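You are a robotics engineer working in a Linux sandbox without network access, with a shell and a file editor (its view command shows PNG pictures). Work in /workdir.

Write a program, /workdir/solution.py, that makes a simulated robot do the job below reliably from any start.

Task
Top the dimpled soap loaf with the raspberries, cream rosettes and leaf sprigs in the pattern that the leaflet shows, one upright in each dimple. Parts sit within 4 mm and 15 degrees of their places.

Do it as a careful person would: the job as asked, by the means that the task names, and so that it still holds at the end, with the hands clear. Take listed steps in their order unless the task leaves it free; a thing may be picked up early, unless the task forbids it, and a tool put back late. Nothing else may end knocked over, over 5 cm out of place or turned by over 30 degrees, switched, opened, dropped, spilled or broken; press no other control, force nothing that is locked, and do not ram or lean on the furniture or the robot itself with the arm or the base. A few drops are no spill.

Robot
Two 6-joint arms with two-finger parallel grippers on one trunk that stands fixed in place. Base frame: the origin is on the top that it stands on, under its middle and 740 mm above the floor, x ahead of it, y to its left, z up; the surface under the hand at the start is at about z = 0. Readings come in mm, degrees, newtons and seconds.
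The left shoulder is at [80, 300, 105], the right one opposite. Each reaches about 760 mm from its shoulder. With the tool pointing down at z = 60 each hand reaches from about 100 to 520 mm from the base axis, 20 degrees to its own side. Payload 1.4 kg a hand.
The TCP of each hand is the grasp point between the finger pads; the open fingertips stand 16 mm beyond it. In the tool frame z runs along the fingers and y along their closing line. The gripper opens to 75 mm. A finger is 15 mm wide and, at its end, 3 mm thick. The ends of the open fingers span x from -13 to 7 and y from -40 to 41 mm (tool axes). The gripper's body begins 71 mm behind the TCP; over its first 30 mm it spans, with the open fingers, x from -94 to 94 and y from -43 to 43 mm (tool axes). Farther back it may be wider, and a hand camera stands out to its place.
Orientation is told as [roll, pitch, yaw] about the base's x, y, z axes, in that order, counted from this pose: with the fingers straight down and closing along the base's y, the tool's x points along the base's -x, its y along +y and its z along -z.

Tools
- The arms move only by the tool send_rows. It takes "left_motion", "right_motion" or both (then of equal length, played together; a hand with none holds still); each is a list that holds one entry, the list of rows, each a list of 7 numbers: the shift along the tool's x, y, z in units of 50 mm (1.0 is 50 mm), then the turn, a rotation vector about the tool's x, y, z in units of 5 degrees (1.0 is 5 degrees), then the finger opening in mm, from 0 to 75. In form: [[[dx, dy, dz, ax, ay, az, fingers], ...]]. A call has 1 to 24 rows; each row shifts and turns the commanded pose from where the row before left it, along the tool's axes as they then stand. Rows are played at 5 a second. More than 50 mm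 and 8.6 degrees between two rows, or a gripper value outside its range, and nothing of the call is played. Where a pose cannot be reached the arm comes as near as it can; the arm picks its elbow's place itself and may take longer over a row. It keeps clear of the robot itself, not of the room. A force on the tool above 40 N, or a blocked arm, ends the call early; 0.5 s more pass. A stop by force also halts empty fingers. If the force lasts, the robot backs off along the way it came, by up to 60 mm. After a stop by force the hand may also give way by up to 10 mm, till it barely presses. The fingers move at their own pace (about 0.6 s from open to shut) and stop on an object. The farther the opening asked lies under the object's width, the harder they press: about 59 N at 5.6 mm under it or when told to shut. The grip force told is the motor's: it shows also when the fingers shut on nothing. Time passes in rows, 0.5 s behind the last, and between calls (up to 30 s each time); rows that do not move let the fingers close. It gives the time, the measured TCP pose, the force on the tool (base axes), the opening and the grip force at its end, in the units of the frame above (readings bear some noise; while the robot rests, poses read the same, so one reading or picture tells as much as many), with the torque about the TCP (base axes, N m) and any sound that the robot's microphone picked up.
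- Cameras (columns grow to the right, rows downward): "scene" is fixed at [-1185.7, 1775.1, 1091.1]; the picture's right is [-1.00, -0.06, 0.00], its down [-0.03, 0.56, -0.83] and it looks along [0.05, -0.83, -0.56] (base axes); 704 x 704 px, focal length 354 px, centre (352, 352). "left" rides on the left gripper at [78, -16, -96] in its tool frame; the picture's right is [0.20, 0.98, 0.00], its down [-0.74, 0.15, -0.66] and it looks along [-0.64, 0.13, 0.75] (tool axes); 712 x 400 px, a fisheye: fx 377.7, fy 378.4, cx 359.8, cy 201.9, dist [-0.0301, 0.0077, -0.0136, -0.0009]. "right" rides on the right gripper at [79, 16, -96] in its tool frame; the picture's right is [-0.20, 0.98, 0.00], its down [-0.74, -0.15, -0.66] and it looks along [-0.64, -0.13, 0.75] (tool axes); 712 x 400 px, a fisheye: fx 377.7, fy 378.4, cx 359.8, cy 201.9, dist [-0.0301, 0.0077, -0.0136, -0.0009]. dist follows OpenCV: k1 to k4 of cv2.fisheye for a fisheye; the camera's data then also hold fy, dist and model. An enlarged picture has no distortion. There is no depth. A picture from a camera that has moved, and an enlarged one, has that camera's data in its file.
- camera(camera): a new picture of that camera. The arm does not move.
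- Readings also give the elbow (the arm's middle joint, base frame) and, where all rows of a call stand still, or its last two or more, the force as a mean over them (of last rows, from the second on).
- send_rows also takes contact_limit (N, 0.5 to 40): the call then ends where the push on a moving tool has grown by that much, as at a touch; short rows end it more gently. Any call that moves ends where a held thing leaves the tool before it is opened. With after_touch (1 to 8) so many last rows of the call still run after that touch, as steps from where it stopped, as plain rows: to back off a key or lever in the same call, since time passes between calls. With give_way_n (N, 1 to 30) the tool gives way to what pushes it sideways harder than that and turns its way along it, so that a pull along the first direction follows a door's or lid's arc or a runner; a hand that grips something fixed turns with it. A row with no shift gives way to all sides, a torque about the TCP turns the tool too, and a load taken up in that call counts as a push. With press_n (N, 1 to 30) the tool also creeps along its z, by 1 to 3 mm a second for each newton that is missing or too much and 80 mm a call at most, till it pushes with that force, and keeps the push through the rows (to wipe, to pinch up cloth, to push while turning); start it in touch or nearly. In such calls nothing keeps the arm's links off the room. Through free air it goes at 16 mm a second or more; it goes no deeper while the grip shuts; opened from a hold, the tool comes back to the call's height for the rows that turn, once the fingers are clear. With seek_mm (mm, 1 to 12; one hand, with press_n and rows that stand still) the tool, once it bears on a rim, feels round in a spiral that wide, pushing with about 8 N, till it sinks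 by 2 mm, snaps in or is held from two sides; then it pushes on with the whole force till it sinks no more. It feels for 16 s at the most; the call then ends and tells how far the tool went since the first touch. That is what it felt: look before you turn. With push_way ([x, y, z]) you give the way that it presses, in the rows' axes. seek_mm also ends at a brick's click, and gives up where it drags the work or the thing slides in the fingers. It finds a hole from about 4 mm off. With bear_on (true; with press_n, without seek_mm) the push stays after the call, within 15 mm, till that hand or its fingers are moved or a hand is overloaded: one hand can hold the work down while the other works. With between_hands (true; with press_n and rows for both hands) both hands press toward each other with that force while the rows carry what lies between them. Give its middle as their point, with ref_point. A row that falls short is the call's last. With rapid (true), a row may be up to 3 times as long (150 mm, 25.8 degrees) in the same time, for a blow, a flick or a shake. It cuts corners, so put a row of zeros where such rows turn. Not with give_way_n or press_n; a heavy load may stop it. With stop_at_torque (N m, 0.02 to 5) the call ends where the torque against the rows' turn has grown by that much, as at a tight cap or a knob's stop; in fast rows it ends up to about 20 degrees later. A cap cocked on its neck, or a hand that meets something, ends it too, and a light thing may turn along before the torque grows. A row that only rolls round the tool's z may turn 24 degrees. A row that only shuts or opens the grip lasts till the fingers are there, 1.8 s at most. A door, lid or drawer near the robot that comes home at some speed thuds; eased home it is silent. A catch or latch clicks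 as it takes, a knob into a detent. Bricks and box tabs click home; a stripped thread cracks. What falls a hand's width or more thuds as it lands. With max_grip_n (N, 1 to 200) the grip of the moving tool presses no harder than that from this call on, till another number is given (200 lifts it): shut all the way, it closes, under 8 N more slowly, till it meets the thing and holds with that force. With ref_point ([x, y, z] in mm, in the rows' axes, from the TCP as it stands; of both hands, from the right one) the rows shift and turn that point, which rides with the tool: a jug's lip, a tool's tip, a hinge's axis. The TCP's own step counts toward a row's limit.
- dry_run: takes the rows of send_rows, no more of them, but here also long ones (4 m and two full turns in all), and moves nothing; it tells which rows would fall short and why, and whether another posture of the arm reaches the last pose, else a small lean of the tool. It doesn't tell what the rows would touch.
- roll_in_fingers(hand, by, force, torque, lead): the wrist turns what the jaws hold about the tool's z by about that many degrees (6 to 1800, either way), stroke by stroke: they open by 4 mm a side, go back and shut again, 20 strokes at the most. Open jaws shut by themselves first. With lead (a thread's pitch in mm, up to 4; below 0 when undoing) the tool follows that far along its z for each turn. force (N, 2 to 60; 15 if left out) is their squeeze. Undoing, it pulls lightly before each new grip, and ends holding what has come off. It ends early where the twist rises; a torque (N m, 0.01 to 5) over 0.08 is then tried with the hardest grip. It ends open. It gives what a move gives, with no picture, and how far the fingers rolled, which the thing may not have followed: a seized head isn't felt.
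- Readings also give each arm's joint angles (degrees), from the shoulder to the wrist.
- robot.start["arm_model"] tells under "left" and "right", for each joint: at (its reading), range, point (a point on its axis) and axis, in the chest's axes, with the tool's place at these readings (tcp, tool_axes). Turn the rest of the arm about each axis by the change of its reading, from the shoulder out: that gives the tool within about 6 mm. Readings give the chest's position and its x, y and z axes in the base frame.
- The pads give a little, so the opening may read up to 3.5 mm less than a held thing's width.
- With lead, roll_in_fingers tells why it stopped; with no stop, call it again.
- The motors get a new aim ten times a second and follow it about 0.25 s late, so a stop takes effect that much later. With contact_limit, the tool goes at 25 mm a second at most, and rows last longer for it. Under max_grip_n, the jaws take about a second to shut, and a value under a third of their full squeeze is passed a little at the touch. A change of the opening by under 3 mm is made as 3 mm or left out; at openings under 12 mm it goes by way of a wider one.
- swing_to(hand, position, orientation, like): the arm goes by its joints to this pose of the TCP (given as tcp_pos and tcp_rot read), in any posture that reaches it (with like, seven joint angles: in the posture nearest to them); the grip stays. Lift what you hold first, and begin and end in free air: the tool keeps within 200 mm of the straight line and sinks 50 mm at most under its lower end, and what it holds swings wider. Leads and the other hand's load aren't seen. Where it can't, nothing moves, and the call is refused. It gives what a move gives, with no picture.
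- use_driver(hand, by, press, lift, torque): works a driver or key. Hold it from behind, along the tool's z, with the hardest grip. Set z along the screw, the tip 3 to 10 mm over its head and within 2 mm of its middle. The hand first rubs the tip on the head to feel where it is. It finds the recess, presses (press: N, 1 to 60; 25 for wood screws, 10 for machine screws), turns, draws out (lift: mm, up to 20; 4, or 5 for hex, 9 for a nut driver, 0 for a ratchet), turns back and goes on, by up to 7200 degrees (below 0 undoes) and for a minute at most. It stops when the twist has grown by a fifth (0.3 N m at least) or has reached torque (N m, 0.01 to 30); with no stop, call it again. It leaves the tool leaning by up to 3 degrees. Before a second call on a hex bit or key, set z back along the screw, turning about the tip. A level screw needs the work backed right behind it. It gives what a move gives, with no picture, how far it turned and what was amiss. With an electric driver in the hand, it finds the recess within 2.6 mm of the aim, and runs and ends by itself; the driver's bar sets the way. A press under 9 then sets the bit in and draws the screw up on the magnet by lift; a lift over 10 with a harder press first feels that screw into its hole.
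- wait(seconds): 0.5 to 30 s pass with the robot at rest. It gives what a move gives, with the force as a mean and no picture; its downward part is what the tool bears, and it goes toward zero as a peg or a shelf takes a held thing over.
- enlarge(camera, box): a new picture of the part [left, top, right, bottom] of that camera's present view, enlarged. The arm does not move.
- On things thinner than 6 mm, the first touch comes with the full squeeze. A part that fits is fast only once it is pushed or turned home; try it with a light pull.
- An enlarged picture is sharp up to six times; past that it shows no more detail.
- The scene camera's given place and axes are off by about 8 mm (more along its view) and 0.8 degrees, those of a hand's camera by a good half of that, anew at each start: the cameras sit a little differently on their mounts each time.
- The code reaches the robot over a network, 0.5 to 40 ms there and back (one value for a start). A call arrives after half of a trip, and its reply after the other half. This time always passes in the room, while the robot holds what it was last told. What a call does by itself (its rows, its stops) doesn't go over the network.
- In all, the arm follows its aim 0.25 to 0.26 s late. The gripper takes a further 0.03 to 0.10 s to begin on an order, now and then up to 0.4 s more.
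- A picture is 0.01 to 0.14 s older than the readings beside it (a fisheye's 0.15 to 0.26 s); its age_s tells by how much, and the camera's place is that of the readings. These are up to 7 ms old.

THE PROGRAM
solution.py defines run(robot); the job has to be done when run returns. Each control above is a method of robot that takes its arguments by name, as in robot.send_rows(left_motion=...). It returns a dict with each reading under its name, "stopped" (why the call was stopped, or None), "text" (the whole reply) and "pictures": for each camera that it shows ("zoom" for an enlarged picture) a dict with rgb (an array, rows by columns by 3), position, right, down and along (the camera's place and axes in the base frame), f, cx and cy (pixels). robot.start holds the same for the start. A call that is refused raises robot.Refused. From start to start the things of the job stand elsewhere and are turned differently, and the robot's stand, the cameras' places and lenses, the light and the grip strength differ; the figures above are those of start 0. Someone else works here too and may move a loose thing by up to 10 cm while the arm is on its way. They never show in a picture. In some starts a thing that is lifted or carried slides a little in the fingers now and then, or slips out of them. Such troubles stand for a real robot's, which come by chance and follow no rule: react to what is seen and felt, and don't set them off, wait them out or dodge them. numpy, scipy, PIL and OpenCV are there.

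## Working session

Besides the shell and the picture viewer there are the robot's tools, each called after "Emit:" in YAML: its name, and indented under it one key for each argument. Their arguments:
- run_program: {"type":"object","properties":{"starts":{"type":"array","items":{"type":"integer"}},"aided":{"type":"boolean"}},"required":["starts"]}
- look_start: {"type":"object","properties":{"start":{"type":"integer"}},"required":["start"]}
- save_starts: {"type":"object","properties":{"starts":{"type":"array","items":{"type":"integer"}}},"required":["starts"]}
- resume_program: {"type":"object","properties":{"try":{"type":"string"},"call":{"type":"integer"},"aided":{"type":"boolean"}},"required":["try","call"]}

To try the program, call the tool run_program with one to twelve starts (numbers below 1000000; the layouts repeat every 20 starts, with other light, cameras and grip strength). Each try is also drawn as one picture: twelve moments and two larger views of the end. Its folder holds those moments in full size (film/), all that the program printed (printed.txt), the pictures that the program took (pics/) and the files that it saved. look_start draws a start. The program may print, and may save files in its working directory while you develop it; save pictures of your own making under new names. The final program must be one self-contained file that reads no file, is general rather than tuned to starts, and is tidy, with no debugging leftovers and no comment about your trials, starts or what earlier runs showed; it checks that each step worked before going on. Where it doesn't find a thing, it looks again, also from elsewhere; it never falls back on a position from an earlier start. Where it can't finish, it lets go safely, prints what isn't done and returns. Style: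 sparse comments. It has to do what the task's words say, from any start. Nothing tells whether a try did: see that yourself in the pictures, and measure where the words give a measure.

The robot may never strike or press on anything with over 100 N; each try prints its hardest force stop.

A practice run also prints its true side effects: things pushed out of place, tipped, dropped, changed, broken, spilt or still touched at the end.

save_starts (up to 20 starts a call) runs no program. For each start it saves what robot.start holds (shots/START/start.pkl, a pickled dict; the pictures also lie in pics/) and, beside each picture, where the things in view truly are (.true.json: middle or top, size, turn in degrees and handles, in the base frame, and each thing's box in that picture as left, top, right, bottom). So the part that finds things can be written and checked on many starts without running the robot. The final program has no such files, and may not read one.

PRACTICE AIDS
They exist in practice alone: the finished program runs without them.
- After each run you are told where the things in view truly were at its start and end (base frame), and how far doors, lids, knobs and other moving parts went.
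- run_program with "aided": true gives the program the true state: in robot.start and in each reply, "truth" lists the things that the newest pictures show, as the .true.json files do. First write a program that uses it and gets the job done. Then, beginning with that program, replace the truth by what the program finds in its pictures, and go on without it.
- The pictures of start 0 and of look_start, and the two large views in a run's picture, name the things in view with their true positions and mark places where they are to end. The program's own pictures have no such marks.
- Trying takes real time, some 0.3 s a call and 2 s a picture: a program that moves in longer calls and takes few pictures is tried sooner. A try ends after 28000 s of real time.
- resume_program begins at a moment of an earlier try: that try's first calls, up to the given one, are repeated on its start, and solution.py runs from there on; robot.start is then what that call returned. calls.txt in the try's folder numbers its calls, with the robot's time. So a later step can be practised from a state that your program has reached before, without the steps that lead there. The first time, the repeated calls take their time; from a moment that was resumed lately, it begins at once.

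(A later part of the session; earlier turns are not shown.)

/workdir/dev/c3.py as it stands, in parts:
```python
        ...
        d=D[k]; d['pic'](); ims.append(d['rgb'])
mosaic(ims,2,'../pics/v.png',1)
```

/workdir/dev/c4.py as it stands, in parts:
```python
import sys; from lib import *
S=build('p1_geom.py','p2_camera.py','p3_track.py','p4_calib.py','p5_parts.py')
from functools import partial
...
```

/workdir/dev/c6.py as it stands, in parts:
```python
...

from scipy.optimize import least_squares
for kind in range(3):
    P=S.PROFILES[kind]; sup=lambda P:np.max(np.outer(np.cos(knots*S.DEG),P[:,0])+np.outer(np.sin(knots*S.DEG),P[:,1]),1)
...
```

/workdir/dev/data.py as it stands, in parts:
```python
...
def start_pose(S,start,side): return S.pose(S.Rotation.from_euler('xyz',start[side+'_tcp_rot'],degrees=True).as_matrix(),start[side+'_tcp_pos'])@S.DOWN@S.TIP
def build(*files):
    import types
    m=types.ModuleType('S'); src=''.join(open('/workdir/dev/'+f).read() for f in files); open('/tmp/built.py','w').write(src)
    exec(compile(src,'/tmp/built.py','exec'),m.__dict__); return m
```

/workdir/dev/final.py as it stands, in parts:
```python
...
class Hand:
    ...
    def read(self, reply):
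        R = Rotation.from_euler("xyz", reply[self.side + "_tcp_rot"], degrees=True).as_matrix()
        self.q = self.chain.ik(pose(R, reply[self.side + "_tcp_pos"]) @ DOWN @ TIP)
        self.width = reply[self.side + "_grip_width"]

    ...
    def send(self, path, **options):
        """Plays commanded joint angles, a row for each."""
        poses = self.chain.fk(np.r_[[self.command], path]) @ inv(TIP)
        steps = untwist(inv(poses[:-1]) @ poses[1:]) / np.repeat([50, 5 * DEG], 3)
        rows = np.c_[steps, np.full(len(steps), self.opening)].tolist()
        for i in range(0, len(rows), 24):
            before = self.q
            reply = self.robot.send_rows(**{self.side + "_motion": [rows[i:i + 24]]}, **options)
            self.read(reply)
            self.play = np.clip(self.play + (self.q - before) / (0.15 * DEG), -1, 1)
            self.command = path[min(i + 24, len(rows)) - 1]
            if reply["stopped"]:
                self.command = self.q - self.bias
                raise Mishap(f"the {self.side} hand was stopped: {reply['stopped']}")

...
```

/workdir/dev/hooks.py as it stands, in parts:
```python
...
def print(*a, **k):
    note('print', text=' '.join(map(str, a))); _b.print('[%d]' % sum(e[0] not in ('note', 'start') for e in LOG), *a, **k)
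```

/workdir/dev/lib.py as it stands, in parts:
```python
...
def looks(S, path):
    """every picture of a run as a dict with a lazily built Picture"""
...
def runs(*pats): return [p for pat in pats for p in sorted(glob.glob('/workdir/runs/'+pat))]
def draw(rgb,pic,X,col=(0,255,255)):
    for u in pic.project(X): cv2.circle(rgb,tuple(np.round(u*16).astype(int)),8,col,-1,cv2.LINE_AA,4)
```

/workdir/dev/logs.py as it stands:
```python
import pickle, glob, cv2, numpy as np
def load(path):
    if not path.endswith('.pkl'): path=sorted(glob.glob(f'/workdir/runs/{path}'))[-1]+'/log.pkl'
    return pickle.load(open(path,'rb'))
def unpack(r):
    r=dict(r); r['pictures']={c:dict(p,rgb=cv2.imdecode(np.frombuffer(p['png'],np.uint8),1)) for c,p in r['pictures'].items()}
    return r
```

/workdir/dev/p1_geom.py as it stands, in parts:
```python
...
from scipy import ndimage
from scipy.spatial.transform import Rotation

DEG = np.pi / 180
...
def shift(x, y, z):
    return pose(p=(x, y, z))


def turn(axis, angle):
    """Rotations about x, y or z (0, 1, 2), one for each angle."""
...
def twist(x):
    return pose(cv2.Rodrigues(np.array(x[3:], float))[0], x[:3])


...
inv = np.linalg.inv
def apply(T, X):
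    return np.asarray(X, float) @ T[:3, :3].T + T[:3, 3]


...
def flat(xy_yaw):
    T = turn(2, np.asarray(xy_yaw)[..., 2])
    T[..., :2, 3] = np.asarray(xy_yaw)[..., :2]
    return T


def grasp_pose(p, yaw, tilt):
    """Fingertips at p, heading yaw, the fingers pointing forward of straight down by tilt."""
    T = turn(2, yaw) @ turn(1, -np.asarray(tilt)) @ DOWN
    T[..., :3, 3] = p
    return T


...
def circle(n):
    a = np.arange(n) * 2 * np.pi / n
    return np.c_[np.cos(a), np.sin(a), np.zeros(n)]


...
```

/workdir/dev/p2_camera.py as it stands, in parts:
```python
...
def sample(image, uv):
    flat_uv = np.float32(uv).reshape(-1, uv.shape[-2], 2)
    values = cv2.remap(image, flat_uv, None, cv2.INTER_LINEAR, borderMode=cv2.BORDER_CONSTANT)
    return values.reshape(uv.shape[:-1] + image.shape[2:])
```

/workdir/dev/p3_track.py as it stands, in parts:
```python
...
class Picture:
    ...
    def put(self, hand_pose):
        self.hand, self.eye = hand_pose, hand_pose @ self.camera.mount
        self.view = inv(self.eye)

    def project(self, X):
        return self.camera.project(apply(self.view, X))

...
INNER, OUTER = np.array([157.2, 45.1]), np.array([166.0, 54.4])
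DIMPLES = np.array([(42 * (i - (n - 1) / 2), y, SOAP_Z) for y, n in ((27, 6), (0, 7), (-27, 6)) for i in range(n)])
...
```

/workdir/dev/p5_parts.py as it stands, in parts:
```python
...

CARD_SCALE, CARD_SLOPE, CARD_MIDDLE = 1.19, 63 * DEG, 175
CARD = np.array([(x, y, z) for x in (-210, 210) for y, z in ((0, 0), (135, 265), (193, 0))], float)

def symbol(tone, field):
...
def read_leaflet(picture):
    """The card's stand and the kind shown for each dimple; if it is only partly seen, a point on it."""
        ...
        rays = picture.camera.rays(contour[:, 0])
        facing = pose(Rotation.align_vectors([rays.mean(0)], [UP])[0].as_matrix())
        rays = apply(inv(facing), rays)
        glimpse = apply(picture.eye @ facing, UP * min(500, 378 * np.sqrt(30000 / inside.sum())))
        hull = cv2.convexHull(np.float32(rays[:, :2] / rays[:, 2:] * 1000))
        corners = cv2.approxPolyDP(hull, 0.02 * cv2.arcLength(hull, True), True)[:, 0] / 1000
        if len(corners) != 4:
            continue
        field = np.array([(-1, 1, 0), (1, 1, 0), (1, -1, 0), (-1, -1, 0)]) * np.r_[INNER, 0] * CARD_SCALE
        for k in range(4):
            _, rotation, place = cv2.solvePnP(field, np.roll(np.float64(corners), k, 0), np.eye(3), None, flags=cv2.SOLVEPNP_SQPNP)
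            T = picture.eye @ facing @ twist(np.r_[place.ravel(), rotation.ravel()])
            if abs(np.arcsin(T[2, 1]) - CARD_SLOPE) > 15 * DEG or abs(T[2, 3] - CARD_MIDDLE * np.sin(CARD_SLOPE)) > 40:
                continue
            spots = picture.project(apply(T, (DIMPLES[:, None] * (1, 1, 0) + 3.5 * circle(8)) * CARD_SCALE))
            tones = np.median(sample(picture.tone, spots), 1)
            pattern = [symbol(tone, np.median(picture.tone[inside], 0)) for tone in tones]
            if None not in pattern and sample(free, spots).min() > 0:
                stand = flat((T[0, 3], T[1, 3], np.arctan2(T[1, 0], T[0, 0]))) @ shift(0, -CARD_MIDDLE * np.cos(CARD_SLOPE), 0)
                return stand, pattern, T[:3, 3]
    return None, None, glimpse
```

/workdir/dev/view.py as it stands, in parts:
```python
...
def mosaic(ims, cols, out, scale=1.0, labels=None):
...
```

Emit:
run_program:
  starts: [0,3]
  aided: true

```text
start 0: the program ran to its end; ended at 459 s after 243 calls; force stops 0; side effects: none; picture: runs/011_start0/film.png
truly, at the start (base frame, mm): dimpled soap loaf middle [247.0, -66.0, 44.0], turned 110.0 degrees; raspberry embed middle [322.0, 190.0, 14.0], turned -65.0 degrees; raspberry embed middle [272.0, 281.0, 14.0], turned 51.0 degrees; raspberry embed middle [272.0, 235.0, 14.0], turned 98.0 degrees; raspberry embed middle [272.0, 189.0, 14.0], turned 145.0 degrees; raspberry embed middle [318.0, 281.0, 14.0], turned -168.0 degrees; raspberry embed middle [318.0, 235.0, 14.0], turned -121.0 degrees; cream rosette middle [223.0, -299.0, 15.0], turned -90.0 degrees; cream rosette middle [223.0, -345.0, 15.0], turned -43.0 degrees; cream rosette middle [223.0, -391.0, 15.0], turned 4.0 degrees; cream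 rosette middle [269.0, -299.0, 15.0], turned 51.0 degrees; cream rosette middle [269.0, -345.0, 15.0], turned 98.0 degrees; cream rosette middle [269.0, -391.0, 15.0], turned 145.0 degrees; leaf sprig middle [317.0, -336.0, 17.0], turned -143.0 degrees; leaf sprig middle [351.0, -400.0, 17.0], turned 8.0 degrees; leaf sprig middle [315.0, -391.0, 17.0], turned 4.0 degrees
truly, at the end (base frame, mm): dimpled soap loaf middle [247.0, -66.0, 44.0], turned 110.0 degrees; raspberry embed middle [322.0, 190.0, 14.0], turned -65.0 degrees; raspberry embed middle [272.0, 281.0, 14.0], turned 51.0 degrees; raspberry embed middle [272.0, 235.0, 14.0], turned 98.0 degrees; raspberry embed middle [272.0, 189.0, 14.0], turned 145.0 degrees; raspberry embed middle [318.0, 281.0, 14.0], turned -168.0 degrees; raspberry embed middle [318.0, 235.0, 14.0], turned -121.0 degrees; cream rosette middle [223.0, -299.0, 15.0], turned -90.0 degrees; cream rosette middle [223.0, -345.0, 15.0], turned -43.0 degrees; cream rosette middle [223.0, -391.0, 15.0], turned 4.0 degrees; cream rosette middle [269.0, -299.0, 15.0], turned 51.0 degrees; cream rosette middle [269.0, -345.0, 15.0], turned 98.0 degrees; cream rosette middle [269.0, -391.0, 15.0], turned 145.0 degrees; leaf sprig middle [317.0, -336.0, 17.0], turned -143.0 degrees; leaf sprig middle [351.0, -400.0, 17.0], turned 8.0 degrees; leaf sprig middle [315.0, -391.0, 17.0], turned 4.0 degrees
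eased mean [ 0.24  0.36 -0.49  0.05  0.31 -0.27  0.30 -0.06 -0.05] sd [ 0.55  0.46  0.99  0.13  0.16  0.18  0.13  0.11  0.17]
   after grip [-0.02  0.53 -0.71  0.05  0.19 -0.07  0.17 -0.01  0.02] sd [ 0.44  0.32  0.86  0.07  0.17  0.20  0.14  0.10  0.13] change [ 0.52  0.32  0.47]
slow mean [-0.56 -0.01 -0.30 -0.06  0.30 -0.30  0.38  0.02 -0.06] sd [ 0.50  0.48  0.77  0.11  0.09  0.20  0.21  0.12  0.13]
   after grip [-0.61  0.21 -0.30 -0.04  0.17 -0.14  0.27  0.01 -0.03] sd [ 0.47  0.43  0.69  0.11  0.08  0.19  0.15  0.05  0.12] change [ 0.31  0.29  0.49]
shake mean [-0.15  1.00  0.46  0.04 -0.02 -0.08  0.25 -0.13 -0.08] sd [ 0.23  0.64  0.24  0.09  0.11  0.18  0.09  0.06  0.12]
   after grip [-0.16  1.01  0.25  0.03 -0.05  0.01  0.17 -0.13 -0.06] sd [ 0.31  0.54  0.24  0.08  0.09  0.15  0.09  0.08  0.09] change [ 0.29  0.25  0.31]
shake2 mean [ 0.01  1.69 -0.25  0.18 -0.20  0.30 -0.02 -0.00  0.14] sd [ 0.35  0.28  0.40  0.07  0.11  0.19  0.17  0.09  0.08]
   after grip [ 0.03  1.76 -0.13  0.20 -0.21  0.29  0.00  0.01  0.17] sd [ 0.37  0.34  0.45  0.06  0.12  0.19  0.17  0.07  0.09] change [ 0.16  0.15  0.23]
shake3 mean [-0.04  2.48 -1.24  0.24 -0.37  0.73 -0.28 -0.06  0.17] sd [ 0.17  0.37  0.38  0.05  0.12  0.18  0.16  0.07  0.11]
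   after grip [-0.10  2.47 -1.37  0.24 -0.37  0.76 -0.30 -0.03  0.20] sd [ 0.24  0.27  0.50  0.05  0.12  0.16  0.15  0.10  0.13] change [ 0.16  0.21  0.35]
still mean [-0.57  2.67 -1.98  0.24 -0.34  0.86 -0.28  0.01  0.12] sd [ 0.59  0.86  0.81  0.13  0.17  0.19  0.14  0.09  0.18]
   after grip [-0.46  2.67 -2.49  0.25 -0.38  1.03 -0.44  0.02  0.13] sd [ 0.48  0.72  0.76  0.10  0.14  0.14  0.11  0.06  0.18] change [ 0.27  0.31  0.51]
[243] real 540 s, cpu 1 s, 307 entries

start 3: the program ran to its end; ended at 458 s after 243 calls; force stops 0; side effects: none; picture: runs/011_start3/film.png
truly, at the start (base frame, mm): dimpled soap loaf middle [312.0, 91.0, 44.0], turned -79.0 degrees; raspberry embed middle [271.0, 428.0, 14.0], turned -90.0 degrees; raspberry embed middle [271.0, 382.0, 14.0], turned -43.0 degrees; raspberry embed middle [272.0, 336.0, 14.0], turned 4.0 degrees; raspberry embed middle [317.0, 428.0, 14.0], turned 51.0 degrees; raspberry embed middle [360.0, 372.0, 14.0], turned -37.0 degrees; raspberry embed middle [318.0, 336.0, 14.0], turned 145.0 degrees; raspberry embed middle [363.0, 428.0, 14.0], turned -168.0 degrees; raspberry embed middle [357.0, 330.0, 14.0], turned 5.0 degrees; cream rosette middle [273.0, -149.0, 15.0], turned -90.0 degrees; cream rosette middle [273.0, -195.0, 15.0], turned -43.0 degrees; cream rosette middle [273.0, -241.0, 15.0], turned 4.0 degrees; cream rosette middle [319.0, -149.0, 15.0], turned 51.0 degrees; cream rosette middle [319.0, -195.0, 15.0], turned 98.0 degrees; cream rosette middle [319.0, -241.0, 15.0], turned 145.0 degrees; leaf sprig middle [365.0, -149.0, 17.0], turned -90.0 degrees
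truly, at the end (base frame, mm): dimpled soap loaf middle [312.0, 91.0, 44.0], turned -79.0 degrees; raspberry embed middle [271.0, 428.0, 14.0], turned -90.0 degrees; raspberry embed middle [271.0, 382.0, 14.0], turned -43.0 degrees; raspberry embed middle [272.0, 336.0, 14.0], turned 4.0 degrees; raspberry embed middle [317.0, 428.0, 14.0], turned 51.0 degrees; raspberry embed middle [360.0, 372.0, 14.0], turned -37.0 degrees; raspberry embed middle [318.0, 336.0, 14.0], turned 145.0 degrees; raspberry embed middle [363.0, 428.0, 14.0], turned -168.0 degrees; raspberry embed middle [357.0, 330.0, 14.0], turned 5.0 degrees; cream rosette middle [273.0, -149.0, 15.0], turned -90.0 degrees; cream rosette middle [273.0, -195.0, 15.0], turned -43.0 degrees; cream rosette middle [273.0, -241.0, 15.0], turned 4.0 degrees; cream rosette middle [319.0, -149.0, 15.0], turned 51.0 degrees; cream rosette middle [319.0, -195.0, 15.0], turned 98.0 degrees; cream rosette middle [319.0, -241.0, 15.0], turned 145.0 degrees; leaf sprig middle [365.0, -149.0, 17.0], turned -90.0 degrees
eased mean [ 0.19 -0.44 -1.37 -0.01  0.37 -0.14  0.07  0.03 -0.03] sd [ 0.52  0.59  0.76  0.12  0.21  0.19  0.12  0.09  0.13]
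   after grip [ 0.07 -0.32 -1.27 -0.02  0.25 -0.02 -0.01  0.01 -0.03] sd [ 0.58  0.55  0.68  0.12  0.19  0.23  0.16  0.09  0.11] change [ 0.32  0.21  0.43]
slow mean [-0.43 -0.44 -0.61 -0.11  0.38 -0.32  0.32 -0.03 -0.10] sd [ 0.34  0.37  1.04  0.06  0.11  0.25  0.21  0.08  0.10]
   after grip [-0.65 -0.25 -0.81 -0.12  0.27 -0.15  0.22 -0.04 -0.13] sd [ 0.49  0.38  0.93  0.07  0.13  0.24  0.18  0.09  0.13] change [ 0.41  0.23  0.28]
shake mean [-0.53  0.77  0.06  0.02 -0.09  0.10  0.11 -0.02 -0.04] sd [ 0.45  0.61  0.57  0.10  0.14  0.26  0.19  0.09  0.14]
   after grip [-0.43  0.84  0.15  0.03 -0.07  0.05  0.15 -0.04 -0.01] sd [ 0.41  0.57  0.60  0.10  0.14  0.26  0.18  0.11  0.13] change [ 0.19  0.23  0.23]
shake2 mean [ 0.05  1.20 -0.88  0.13 -0.21  0.46 -0.24 -0.02  0.13] sd [ 0.31  0.35  0.62  0.09  0.10  0.23  0.21  0.13  0.11]
   after grip [ 0.11  1.33 -0.89  0.15 -0.20  0.45 -0.22 -0.01  0.13] sd [ 0.36  0.16  0.65  0.06  0.09  0.23  0.22  0.14  0.12] change [ 0.19  0.28  0.07]
shake3 mean [-0.10  2.20 -1.86  0.21 -0.38  0.89 -0.45 -0.04  0.15] sd [ 0.38  0.73  0.47  0.13  0.13  0.17  0.12  0.11  0.14]
   after grip [-0.02  2.09 -1.73  0.21 -0.36  0.83 -0.43 -0.03  0.13] sd [ 0.22  0.76  0.54  0.10  0.15  0.22  0.12  0.10  0.08] change [ 0.35  0.29  0.23]
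still mean [-0.16  2.53 -3.36  0.27 -0.33  1.16 -0.62  0.04  0.27] sd [ 0.42  0.47  0.79  0.09  0.18  0.18  0.16  0.10  0.14]
   after grip [-0.25  2.46 -3.41  0.25 -0.42  1.29 -0.74  0.04  0.24] sd [ 0.53  0.56  0.63  0.08  0.16  0.26  0.17  0.07  0.13] change [ 0.50  0.52  0.65]
[243] real 521 s, cpu 1 s, 307 entries
```

```bash
cd /workdir/dev; cat > c8.py <<'EOF'
import sys; from logs import *
np.set_printoptions(precision=2,suppress=True,linewidth=190,floatmode='fixed',sign=' ')
from data import build, start_pose
S=build('p1_geom.py')
L=load(sys.argv[1]); start=L[0][2]; s='left'
for name in('exact','r3','r2','screw','rotfirst'):
    cmd=start_pose(S,start,s)@S.inv(S.TIP); E=[]
    for t,kw,r in L:
        if t=='send_rows':
            for row in kw[s+'_motion'][0]:
                row=np.array(row[:6])
                if name=='r3': row=np.round(row,3)
                if name=='r2': row=np.round(row,2)
                x=row*np.repeat([50,5*S.DEG],3)
                if name=='screw': cmd=cmd@S.twist(x/2)@S.twist(x/2)
                elif name=='rotfirst': cmd=cmd@S.twist(x*(0,0,0,1,1,1))@S.twist(x*(1,1,1,0,0,0))
                else: cmd=cmd@S.twist(x)
            E.append(start_pose(S,r,s)[:3,3]-(cmd@S.TIP)[:3,3])
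    E=np.array(E)[3:].reshape(12,20,3).mean(1); print(name); print(E.T)
print(L[20][2]['text'] if L[20][0]!='note' else L[21][2]['text'])
EOF
python c8.py 011_start0
```

```text
exact
[[-0.11  0.33 -0.49 -0.35 -0.26 -0.34 -0.30  0.14 -0.06 -0.01 -0.14 -0.73]
 [ 0.37  0.44 -0.11  0.06  0.46  1.33  1.54  1.83  2.18  2.87  3.01  2.34]
 [-0.20 -1.16 -0.77  0.21  0.64  0.27 -0.02 -0.23 -0.98 -1.31 -2.07 -2.43]]
r3
[[-0.20  0.26 -0.38 -0.14  0.09  0.06  0.21  0.70  0.50  0.62  0.49 -0.12]
 [ 0.28  0.19 -0.67 -1.05 -0.89  0.21  0.44  0.71  1.26  2.09  2.26  1.56]
 [-0.29 -1.30 -1.55 -1.85 -2.09 -2.42 -2.85 -3.13 -4.13 -4.77 -5.63 -5.96]]
r2
[[ -1.44  -0.67  -5.79 -12.27 -15.80 -17.26 -16.78 -16.73 -17.15 -17.87 -18.49 -20.00]
 [ -0.33  -0.92   1.64   6.98  10.41  12.52  14.13  15.93  18.97  20.65  21.70  21.39]
 [  0.26  -1.33   2.28  11.70  15.91  14.41  13.60  14.83  17.18  23.22  23.06  22.66]]
screw
[[ 6.02  6.47  5.64  5.78  6.12  6.53  6.92  7.58  8.44 10.39 11.22 10.62]
 [ 0.15  0.21 -0.33 -0.17  0.21  1.01  1.18  1.44  1.66  2.12  2.13  1.47]
 [ 1.01  0.05  0.44  1.41  1.92  1.69  1.51  1.36  0.93  1.17  0.70  0.34]]
rotfirst
[[24.33 24.77 23.95 24.09 25.15 27.03 28.47 29.79 33.85 41.48 45.19 44.59]
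 [-1.13 -1.07 -1.61 -1.44 -1.16 -0.54 -0.50 -0.32 -0.50 -0.74 -1.09 -1.75]
 [ 4.62  3.66  4.04  5.02  5.75  5.96  6.09  6.15  6.68  8.63  9.02  8.66]]
time_s: 27.3
left_tcp_pos: [273.3, 59.8, 154.9]
left_tcp_rot: [0.1, -9.9, -40.1]
left_ft_force: [-0.6, -0.4, -0.2]
left_mean force: [-0.11, 0.02, -0.1]
left_moment: [0.0, 0.0, 0.0]
left_grip_width: 32.1
left_gripper_force: 0.2
left_joint angles: [48.0, 11.7, 0.0, 84.0, 74.5, 91.4, 7.9]
left_elbow: [108.9, 245.2, 363.9]
right_tcp_pos: [398.7, -296.1, 119.2]
right_tcp_rot: [0.3, 1.7, -0.2]
right_ft_force: [-0.6, 0.1, -0.8]
right_mean force: [-0.14, 0.02, 0.05]
right_moment: [-0.02, -0.01, -0.01]
right_grip_width: 75.0
right_gripper_force: 0.1
right_joint angles: [0.4, 26.5, 0.0, 73.4, 81.7, 89.7, 0.6]
right_elbow: [197.9, -299.1, 341.0]
left joints allow a turn about the tool's z of: [130.0, -110.0]
chest position: [-0.1, -0.0, 105.1]
chest axes: [[1.0, 0.0, 0.0], [0.0, 1.0, 0.0], [0.0, 0.0, 1.0]]
```

```bash
cd /workdir/dev; cat > lay.py <<'EOF'
import json,glob,numpy as np
def layout(n):
    things={}
    for f in glob.glob(f'/workdir/shots/{n}/**/*.true.json',recursive=True):
        d=json.load(open(f)); d=d if isinstance(d,list) else d.get('things',d)
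        for x in d: things[(x['name'],tuple(x['centre']))]=x
    return list(things.values())
if __name__=='__main__':
  for n in range(20):
    print(n,[(x['name'][:9],[int(v) for v in x['centre'][:2]],int(x['yaw']),[int(v) for v in x['size'][:2]]) for x in layout(n) if x['size'][0]>60 and ('tray' in x['name'] or 'leaflet' in x['name'] or 'loaf' in x['name'])])
EOF
python lay.py; cat > c9.py <<'EOF'
from lib import *
for path in runs('009_start*','010*','007*'):
    L=load(path+'/log.pkl'); c=[e[2]['scene']['card'] for e in L if e[1]=='look' and e[2]['scene']['card'] is not None]
    t=[x for e in L if e[0] in('camera','start') for x in e[2].get('truth') or [] if 'leaflet' in x['name']]
    if c and t: c=c[0]; print(path[-11:],c[:2,3]+96.5*c[:2,1],np.degrees(np.arctan2(c[1,0],c[0,0])).round(1),t[0]['centre'],t[0]['yaw'])
EOF
python c9.py
```

```text
0 [('dimpled s', [247, -66], 110, [332, 108])]
1 [('dimpled s', [226, -19], -139, [332, 108])]
2 [('dimpled s', [199, 92], 84, [332, 108])]
3 [('dimpled s', [312, 91], -79, [332, 108])]
4 [('dimpled s', [269, 40], -110, [332, 108])]
5 [('dimpled s', [312, -119], 154, [332, 108])]
6 [('dimpled s', [198, -15], -103, [332, 108])]
7 [('dimpled s', [184, 39], -71, [332, 108])]
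8 [('dimpled s', [225, -100], -103, [332, 108])]
9 [('dimpled s', [331, 53], -88, [332, 108])]
10 [('dimpled s', [237, -13], -101, [332, 108])]
11 [('dimpled s', [230, -17], -49, [332, 108])]
12 [('dimpled s', [274, -98], -93, [332, 108])]
13 [('dimpled s', [227, 2], 146, [332, 108])]
14 [('dimpled s', [228, 61], -84, [332, 108])]
15 [('dimpled s', [312, -60], -76, [332, 108])]
16 [('dimpled s', [256, -9], -72, [332, 108])]
17 [('dimpled s', [258, -6], -80, [332, 108])]
18 [('dimpled s', [209, 46], -67, [332, 108]), ('rosette t', [242, -245], -90, [170, 210])]
19 [('dimpled s', [277, 1], 107, [332, 108])]
/009_start0 [ 559.2 -105.9] -87.6 [548.0, -93.0, 133.0] -86.0
/009_start1 [ 564.9   57.7] -86.4 [543.0, 54.0, 133.0] -91.0
009_start13 [566.5 -38.7] -87.6 [555.0, -29.0, 133.0] -87.0
009_start16 [ 516.1   75.3] -97.3 [505.0, 64.0, 133.0] -97.0
/009_start2 [ 454.0  193.1] -99.1 [454.0, 198.0, 133.0] -98.0
/010_start0 [ 563.5 -108.5] -87.6 [548.0, -93.0, 133.0] -86.0
010_start10 [ 538.5   57.8] -93.3 [537.0, 64.0, 133.0] -92.0
010_start15 [570.4  -6.9] -86.8 [564.0, -13.0, 133.0] -87.0
/010_start4 [ 571.0   53.8] -91.3 [558.0, 76.0, 133.0] -89.0
```

```bash
cd /workdir/dev; python - <<'EOF'
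s=open('p5_parts.py').read()
a=s.index('        field = np.array([(-1, 1, 0)')
s=s[:a]+'''        field = np.array([(-1, 1, 0), (1, 1, 0), (1, -1, 0), (-1, -1, 0)]) * np.r_[INNER, 0] * CARD_SCALE
        for k in range(4):
            ordered = np.roll(np.float64(corners), k, 0)
            _, rotation, place = cv2.solvePnP(field, ordered, np.eye(3), None, flags=cv2.SOLVEPNP_SQPNP)
            T = picture.eye @ facing @ twist(np.r_[place.ravel(), rotation.ravel()])
            if abs(np.arcsin(T[2, 1]) - CARD_SLOPE) > 15 * DEG or abs(T[2, 3] - CARD_FIELD[2, 3]) > 40:
                continue
            spots = picture.project(apply(T, (DIMPLES[:, None] * (1, 1, 0) + 3.5 * circle(8)) * CARD_SCALE))
            tones = np.median(sample(picture.tone, spots), 1)
            pattern = [symbol(tone, np.median(picture.tone[inside], 0)) for tone in tones]
            if None not in pattern and sample(free, spots).min() > 0:
                def misses(x):
                    X = apply(inv(picture.eye @ facing) @ flat(x) @ CARD_FIELD, field)
                    return (X[:, :2] / X[:, 2:] - ordered).ravel()

                stand = flat(least_squares(misses, stand_of(T @ inv(CARD_FIELD))).x)
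                return stand, pattern, T[:3, 3]
    return None, None, glimpse
'''
s=s.replace("CARD_SCALE, CARD_SLOPE, CARD_MIDDLE = 1.19, 63 * DEG, 175\n","CARD_SCALE, CARD_SLOPE = 1.19, 63 * DEG\nCARD_FIELD = turn(0, CARD_SLOPE) @ shift(0, 175, 0)\n")
open('p5_parts.py','w').write(s)
s=open('p1_geom.py').read()
s=s.replace("from scipy.spatial","from scipy.optimize import least_squares\nfrom scipy.spatial").replace('''def grasp_pose(''','''def stand_of(T):
    return np.r_[T[:2, 3], np.arctan2(T[1, 0], T[0, 0])]


def grasp_pose(''')
open('p1_geom.py','w').write(s)
EOF
cat > c9.py <<'EOF'
from lib import *
S=build('p1_geom.py','p2_camera.py','p3_track.py','p4_calib.py','p5_parts.py')
for path in runs('009_start*','010*','007*'):
    for d in looks(S,path)[12:34]:
        t=[v for k,v in d['known'].items() if 'leaflet' in k]
        if not t or d['scene']['loaf'] is None or d['pose'][2,3]<125: continue
        p=d['pic'](); h=[r['hand'] for k,r in d['after'] if k=='loaf']
        if h: p.put(h[0])
        c,pat,g=S.read_leaflet(p)
        if c is not None:
            e=S.inv(S.flat((*t[0]['centre'][:2],t[0]['yaw']*S.DEG)))@c@S.shift(0,96.5,0)
            print(path[-11:],d['n'],S.stand_of(e)*(1,1,57.3),p.eye[:3,3])
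EOF
python c9.py
```

```text
/009_start0 74 [ 12.4   1.8   0.9] [ 135.3   70.5  222.7]
/009_start1 63 [-4.5 19.5  3.9] [204.0 -66.1 164.3]
009_start13 72 [10.5 11.4 -0.6] [158.7 -65.3 181.4]
009_start16 42 [-10.1   8.3   1.3] [ 150.4   49.9  450.8]
/009_start2 72 [ 5.5  0.1 -1.3] [ 174.9 -168.4  164.8]
/010_start0 71 [ 7.2 -1.1  1.3] [ 142.9  189.5  213.2]
010_start10 69 [ 6.6  3.7 -0.4] [196.4 -62.2 170.5]
010_start15 71 [-4.6  1.9  2.4] [ 118.3   90.6  262.4]
/010_start4 65 [22.3 11.1 -2.6] [150.5 -57.0 187.5]
```

```bash
cd /workdir/dev; cat > c10.py <<'EOF'
from lib import *
from view import mosaic
S=build('p1_geom.py','p2_camera.py','p3_track.py','p4_calib.py','p5_parts.py')
ims=[]
for run,n in(('009_start1',63),('010_start4',65),('009_start13',72),('009_start16',42)):
    d=[d for d in looks(S,runs(run)[0]) if d['n']==n][0]
    p=d['pic'](); h=[r['hand'] for k,r in d['after'] if k=='loaf']; p.put(h[0])
    t=[v for k,v in d['known'].items() if 'leaflet' in k][0]; print(t)
    T=S.flat((*t['centre'][:2],t['yaw']*S.DEG))@S.shift(0,-96.5,0)
    c,pat,g=S.read_leaflet(p); rgb=d['rgb'].copy()
    for P,col in((T,(0,255,0)),(c,(0,0,255))):
        F=np.array([(-1,1,0),(1,1,0),(1,-1,0),(-1,-1,0)])*np.r_[S.INNER,0]*S.CARD_SCALE
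        for Q in(S.apply(P@S.CARD_FIELD,F),S.apply(P,S.CARD[[0,1,4,3]])):
            draw(rgb,p,np.concatenate([np.linspace(Q[i],Q[i-1],40) for i in range(4)]),col)
    ims.append(rgb)
mosaic(ims,2,'../pics/v.png',1)
EOF
python c10.py
```

```text
{'name': 'topping leaflet', 'centre': [543.0, 54.0, 133.0], 'size': [420.0, 193.0, 265.0], 'yaw': -91.0, 'tilt': 0, 'foot_top_z': [0.0, 265.0]}
{'name': 'topping leaflet', 'centre': [558.0, 76.0, 133.0], 'size': [420.0, 193.0, 265.0], 'yaw': -89.0, 'tilt': 0, 'foot_top_z': [0.0, 265.0]}
{'name': 'topping leaflet', 'centre': [555.0, -29.0, 133.0], 'size': [420.0, 193.0, 265.0], 'yaw': -87.0, 'tilt': 0, 'foot_top_z': [0.0, 265.0]}
{'name': 'topping leaflet', 'centre': [505.0, 64.0, 133.0], 'size': [420.0, 193.0, 265.0], 'yaw': -97.0, 'tilt': 0, 'foot_top_z': [0.0, 265.0]}
```

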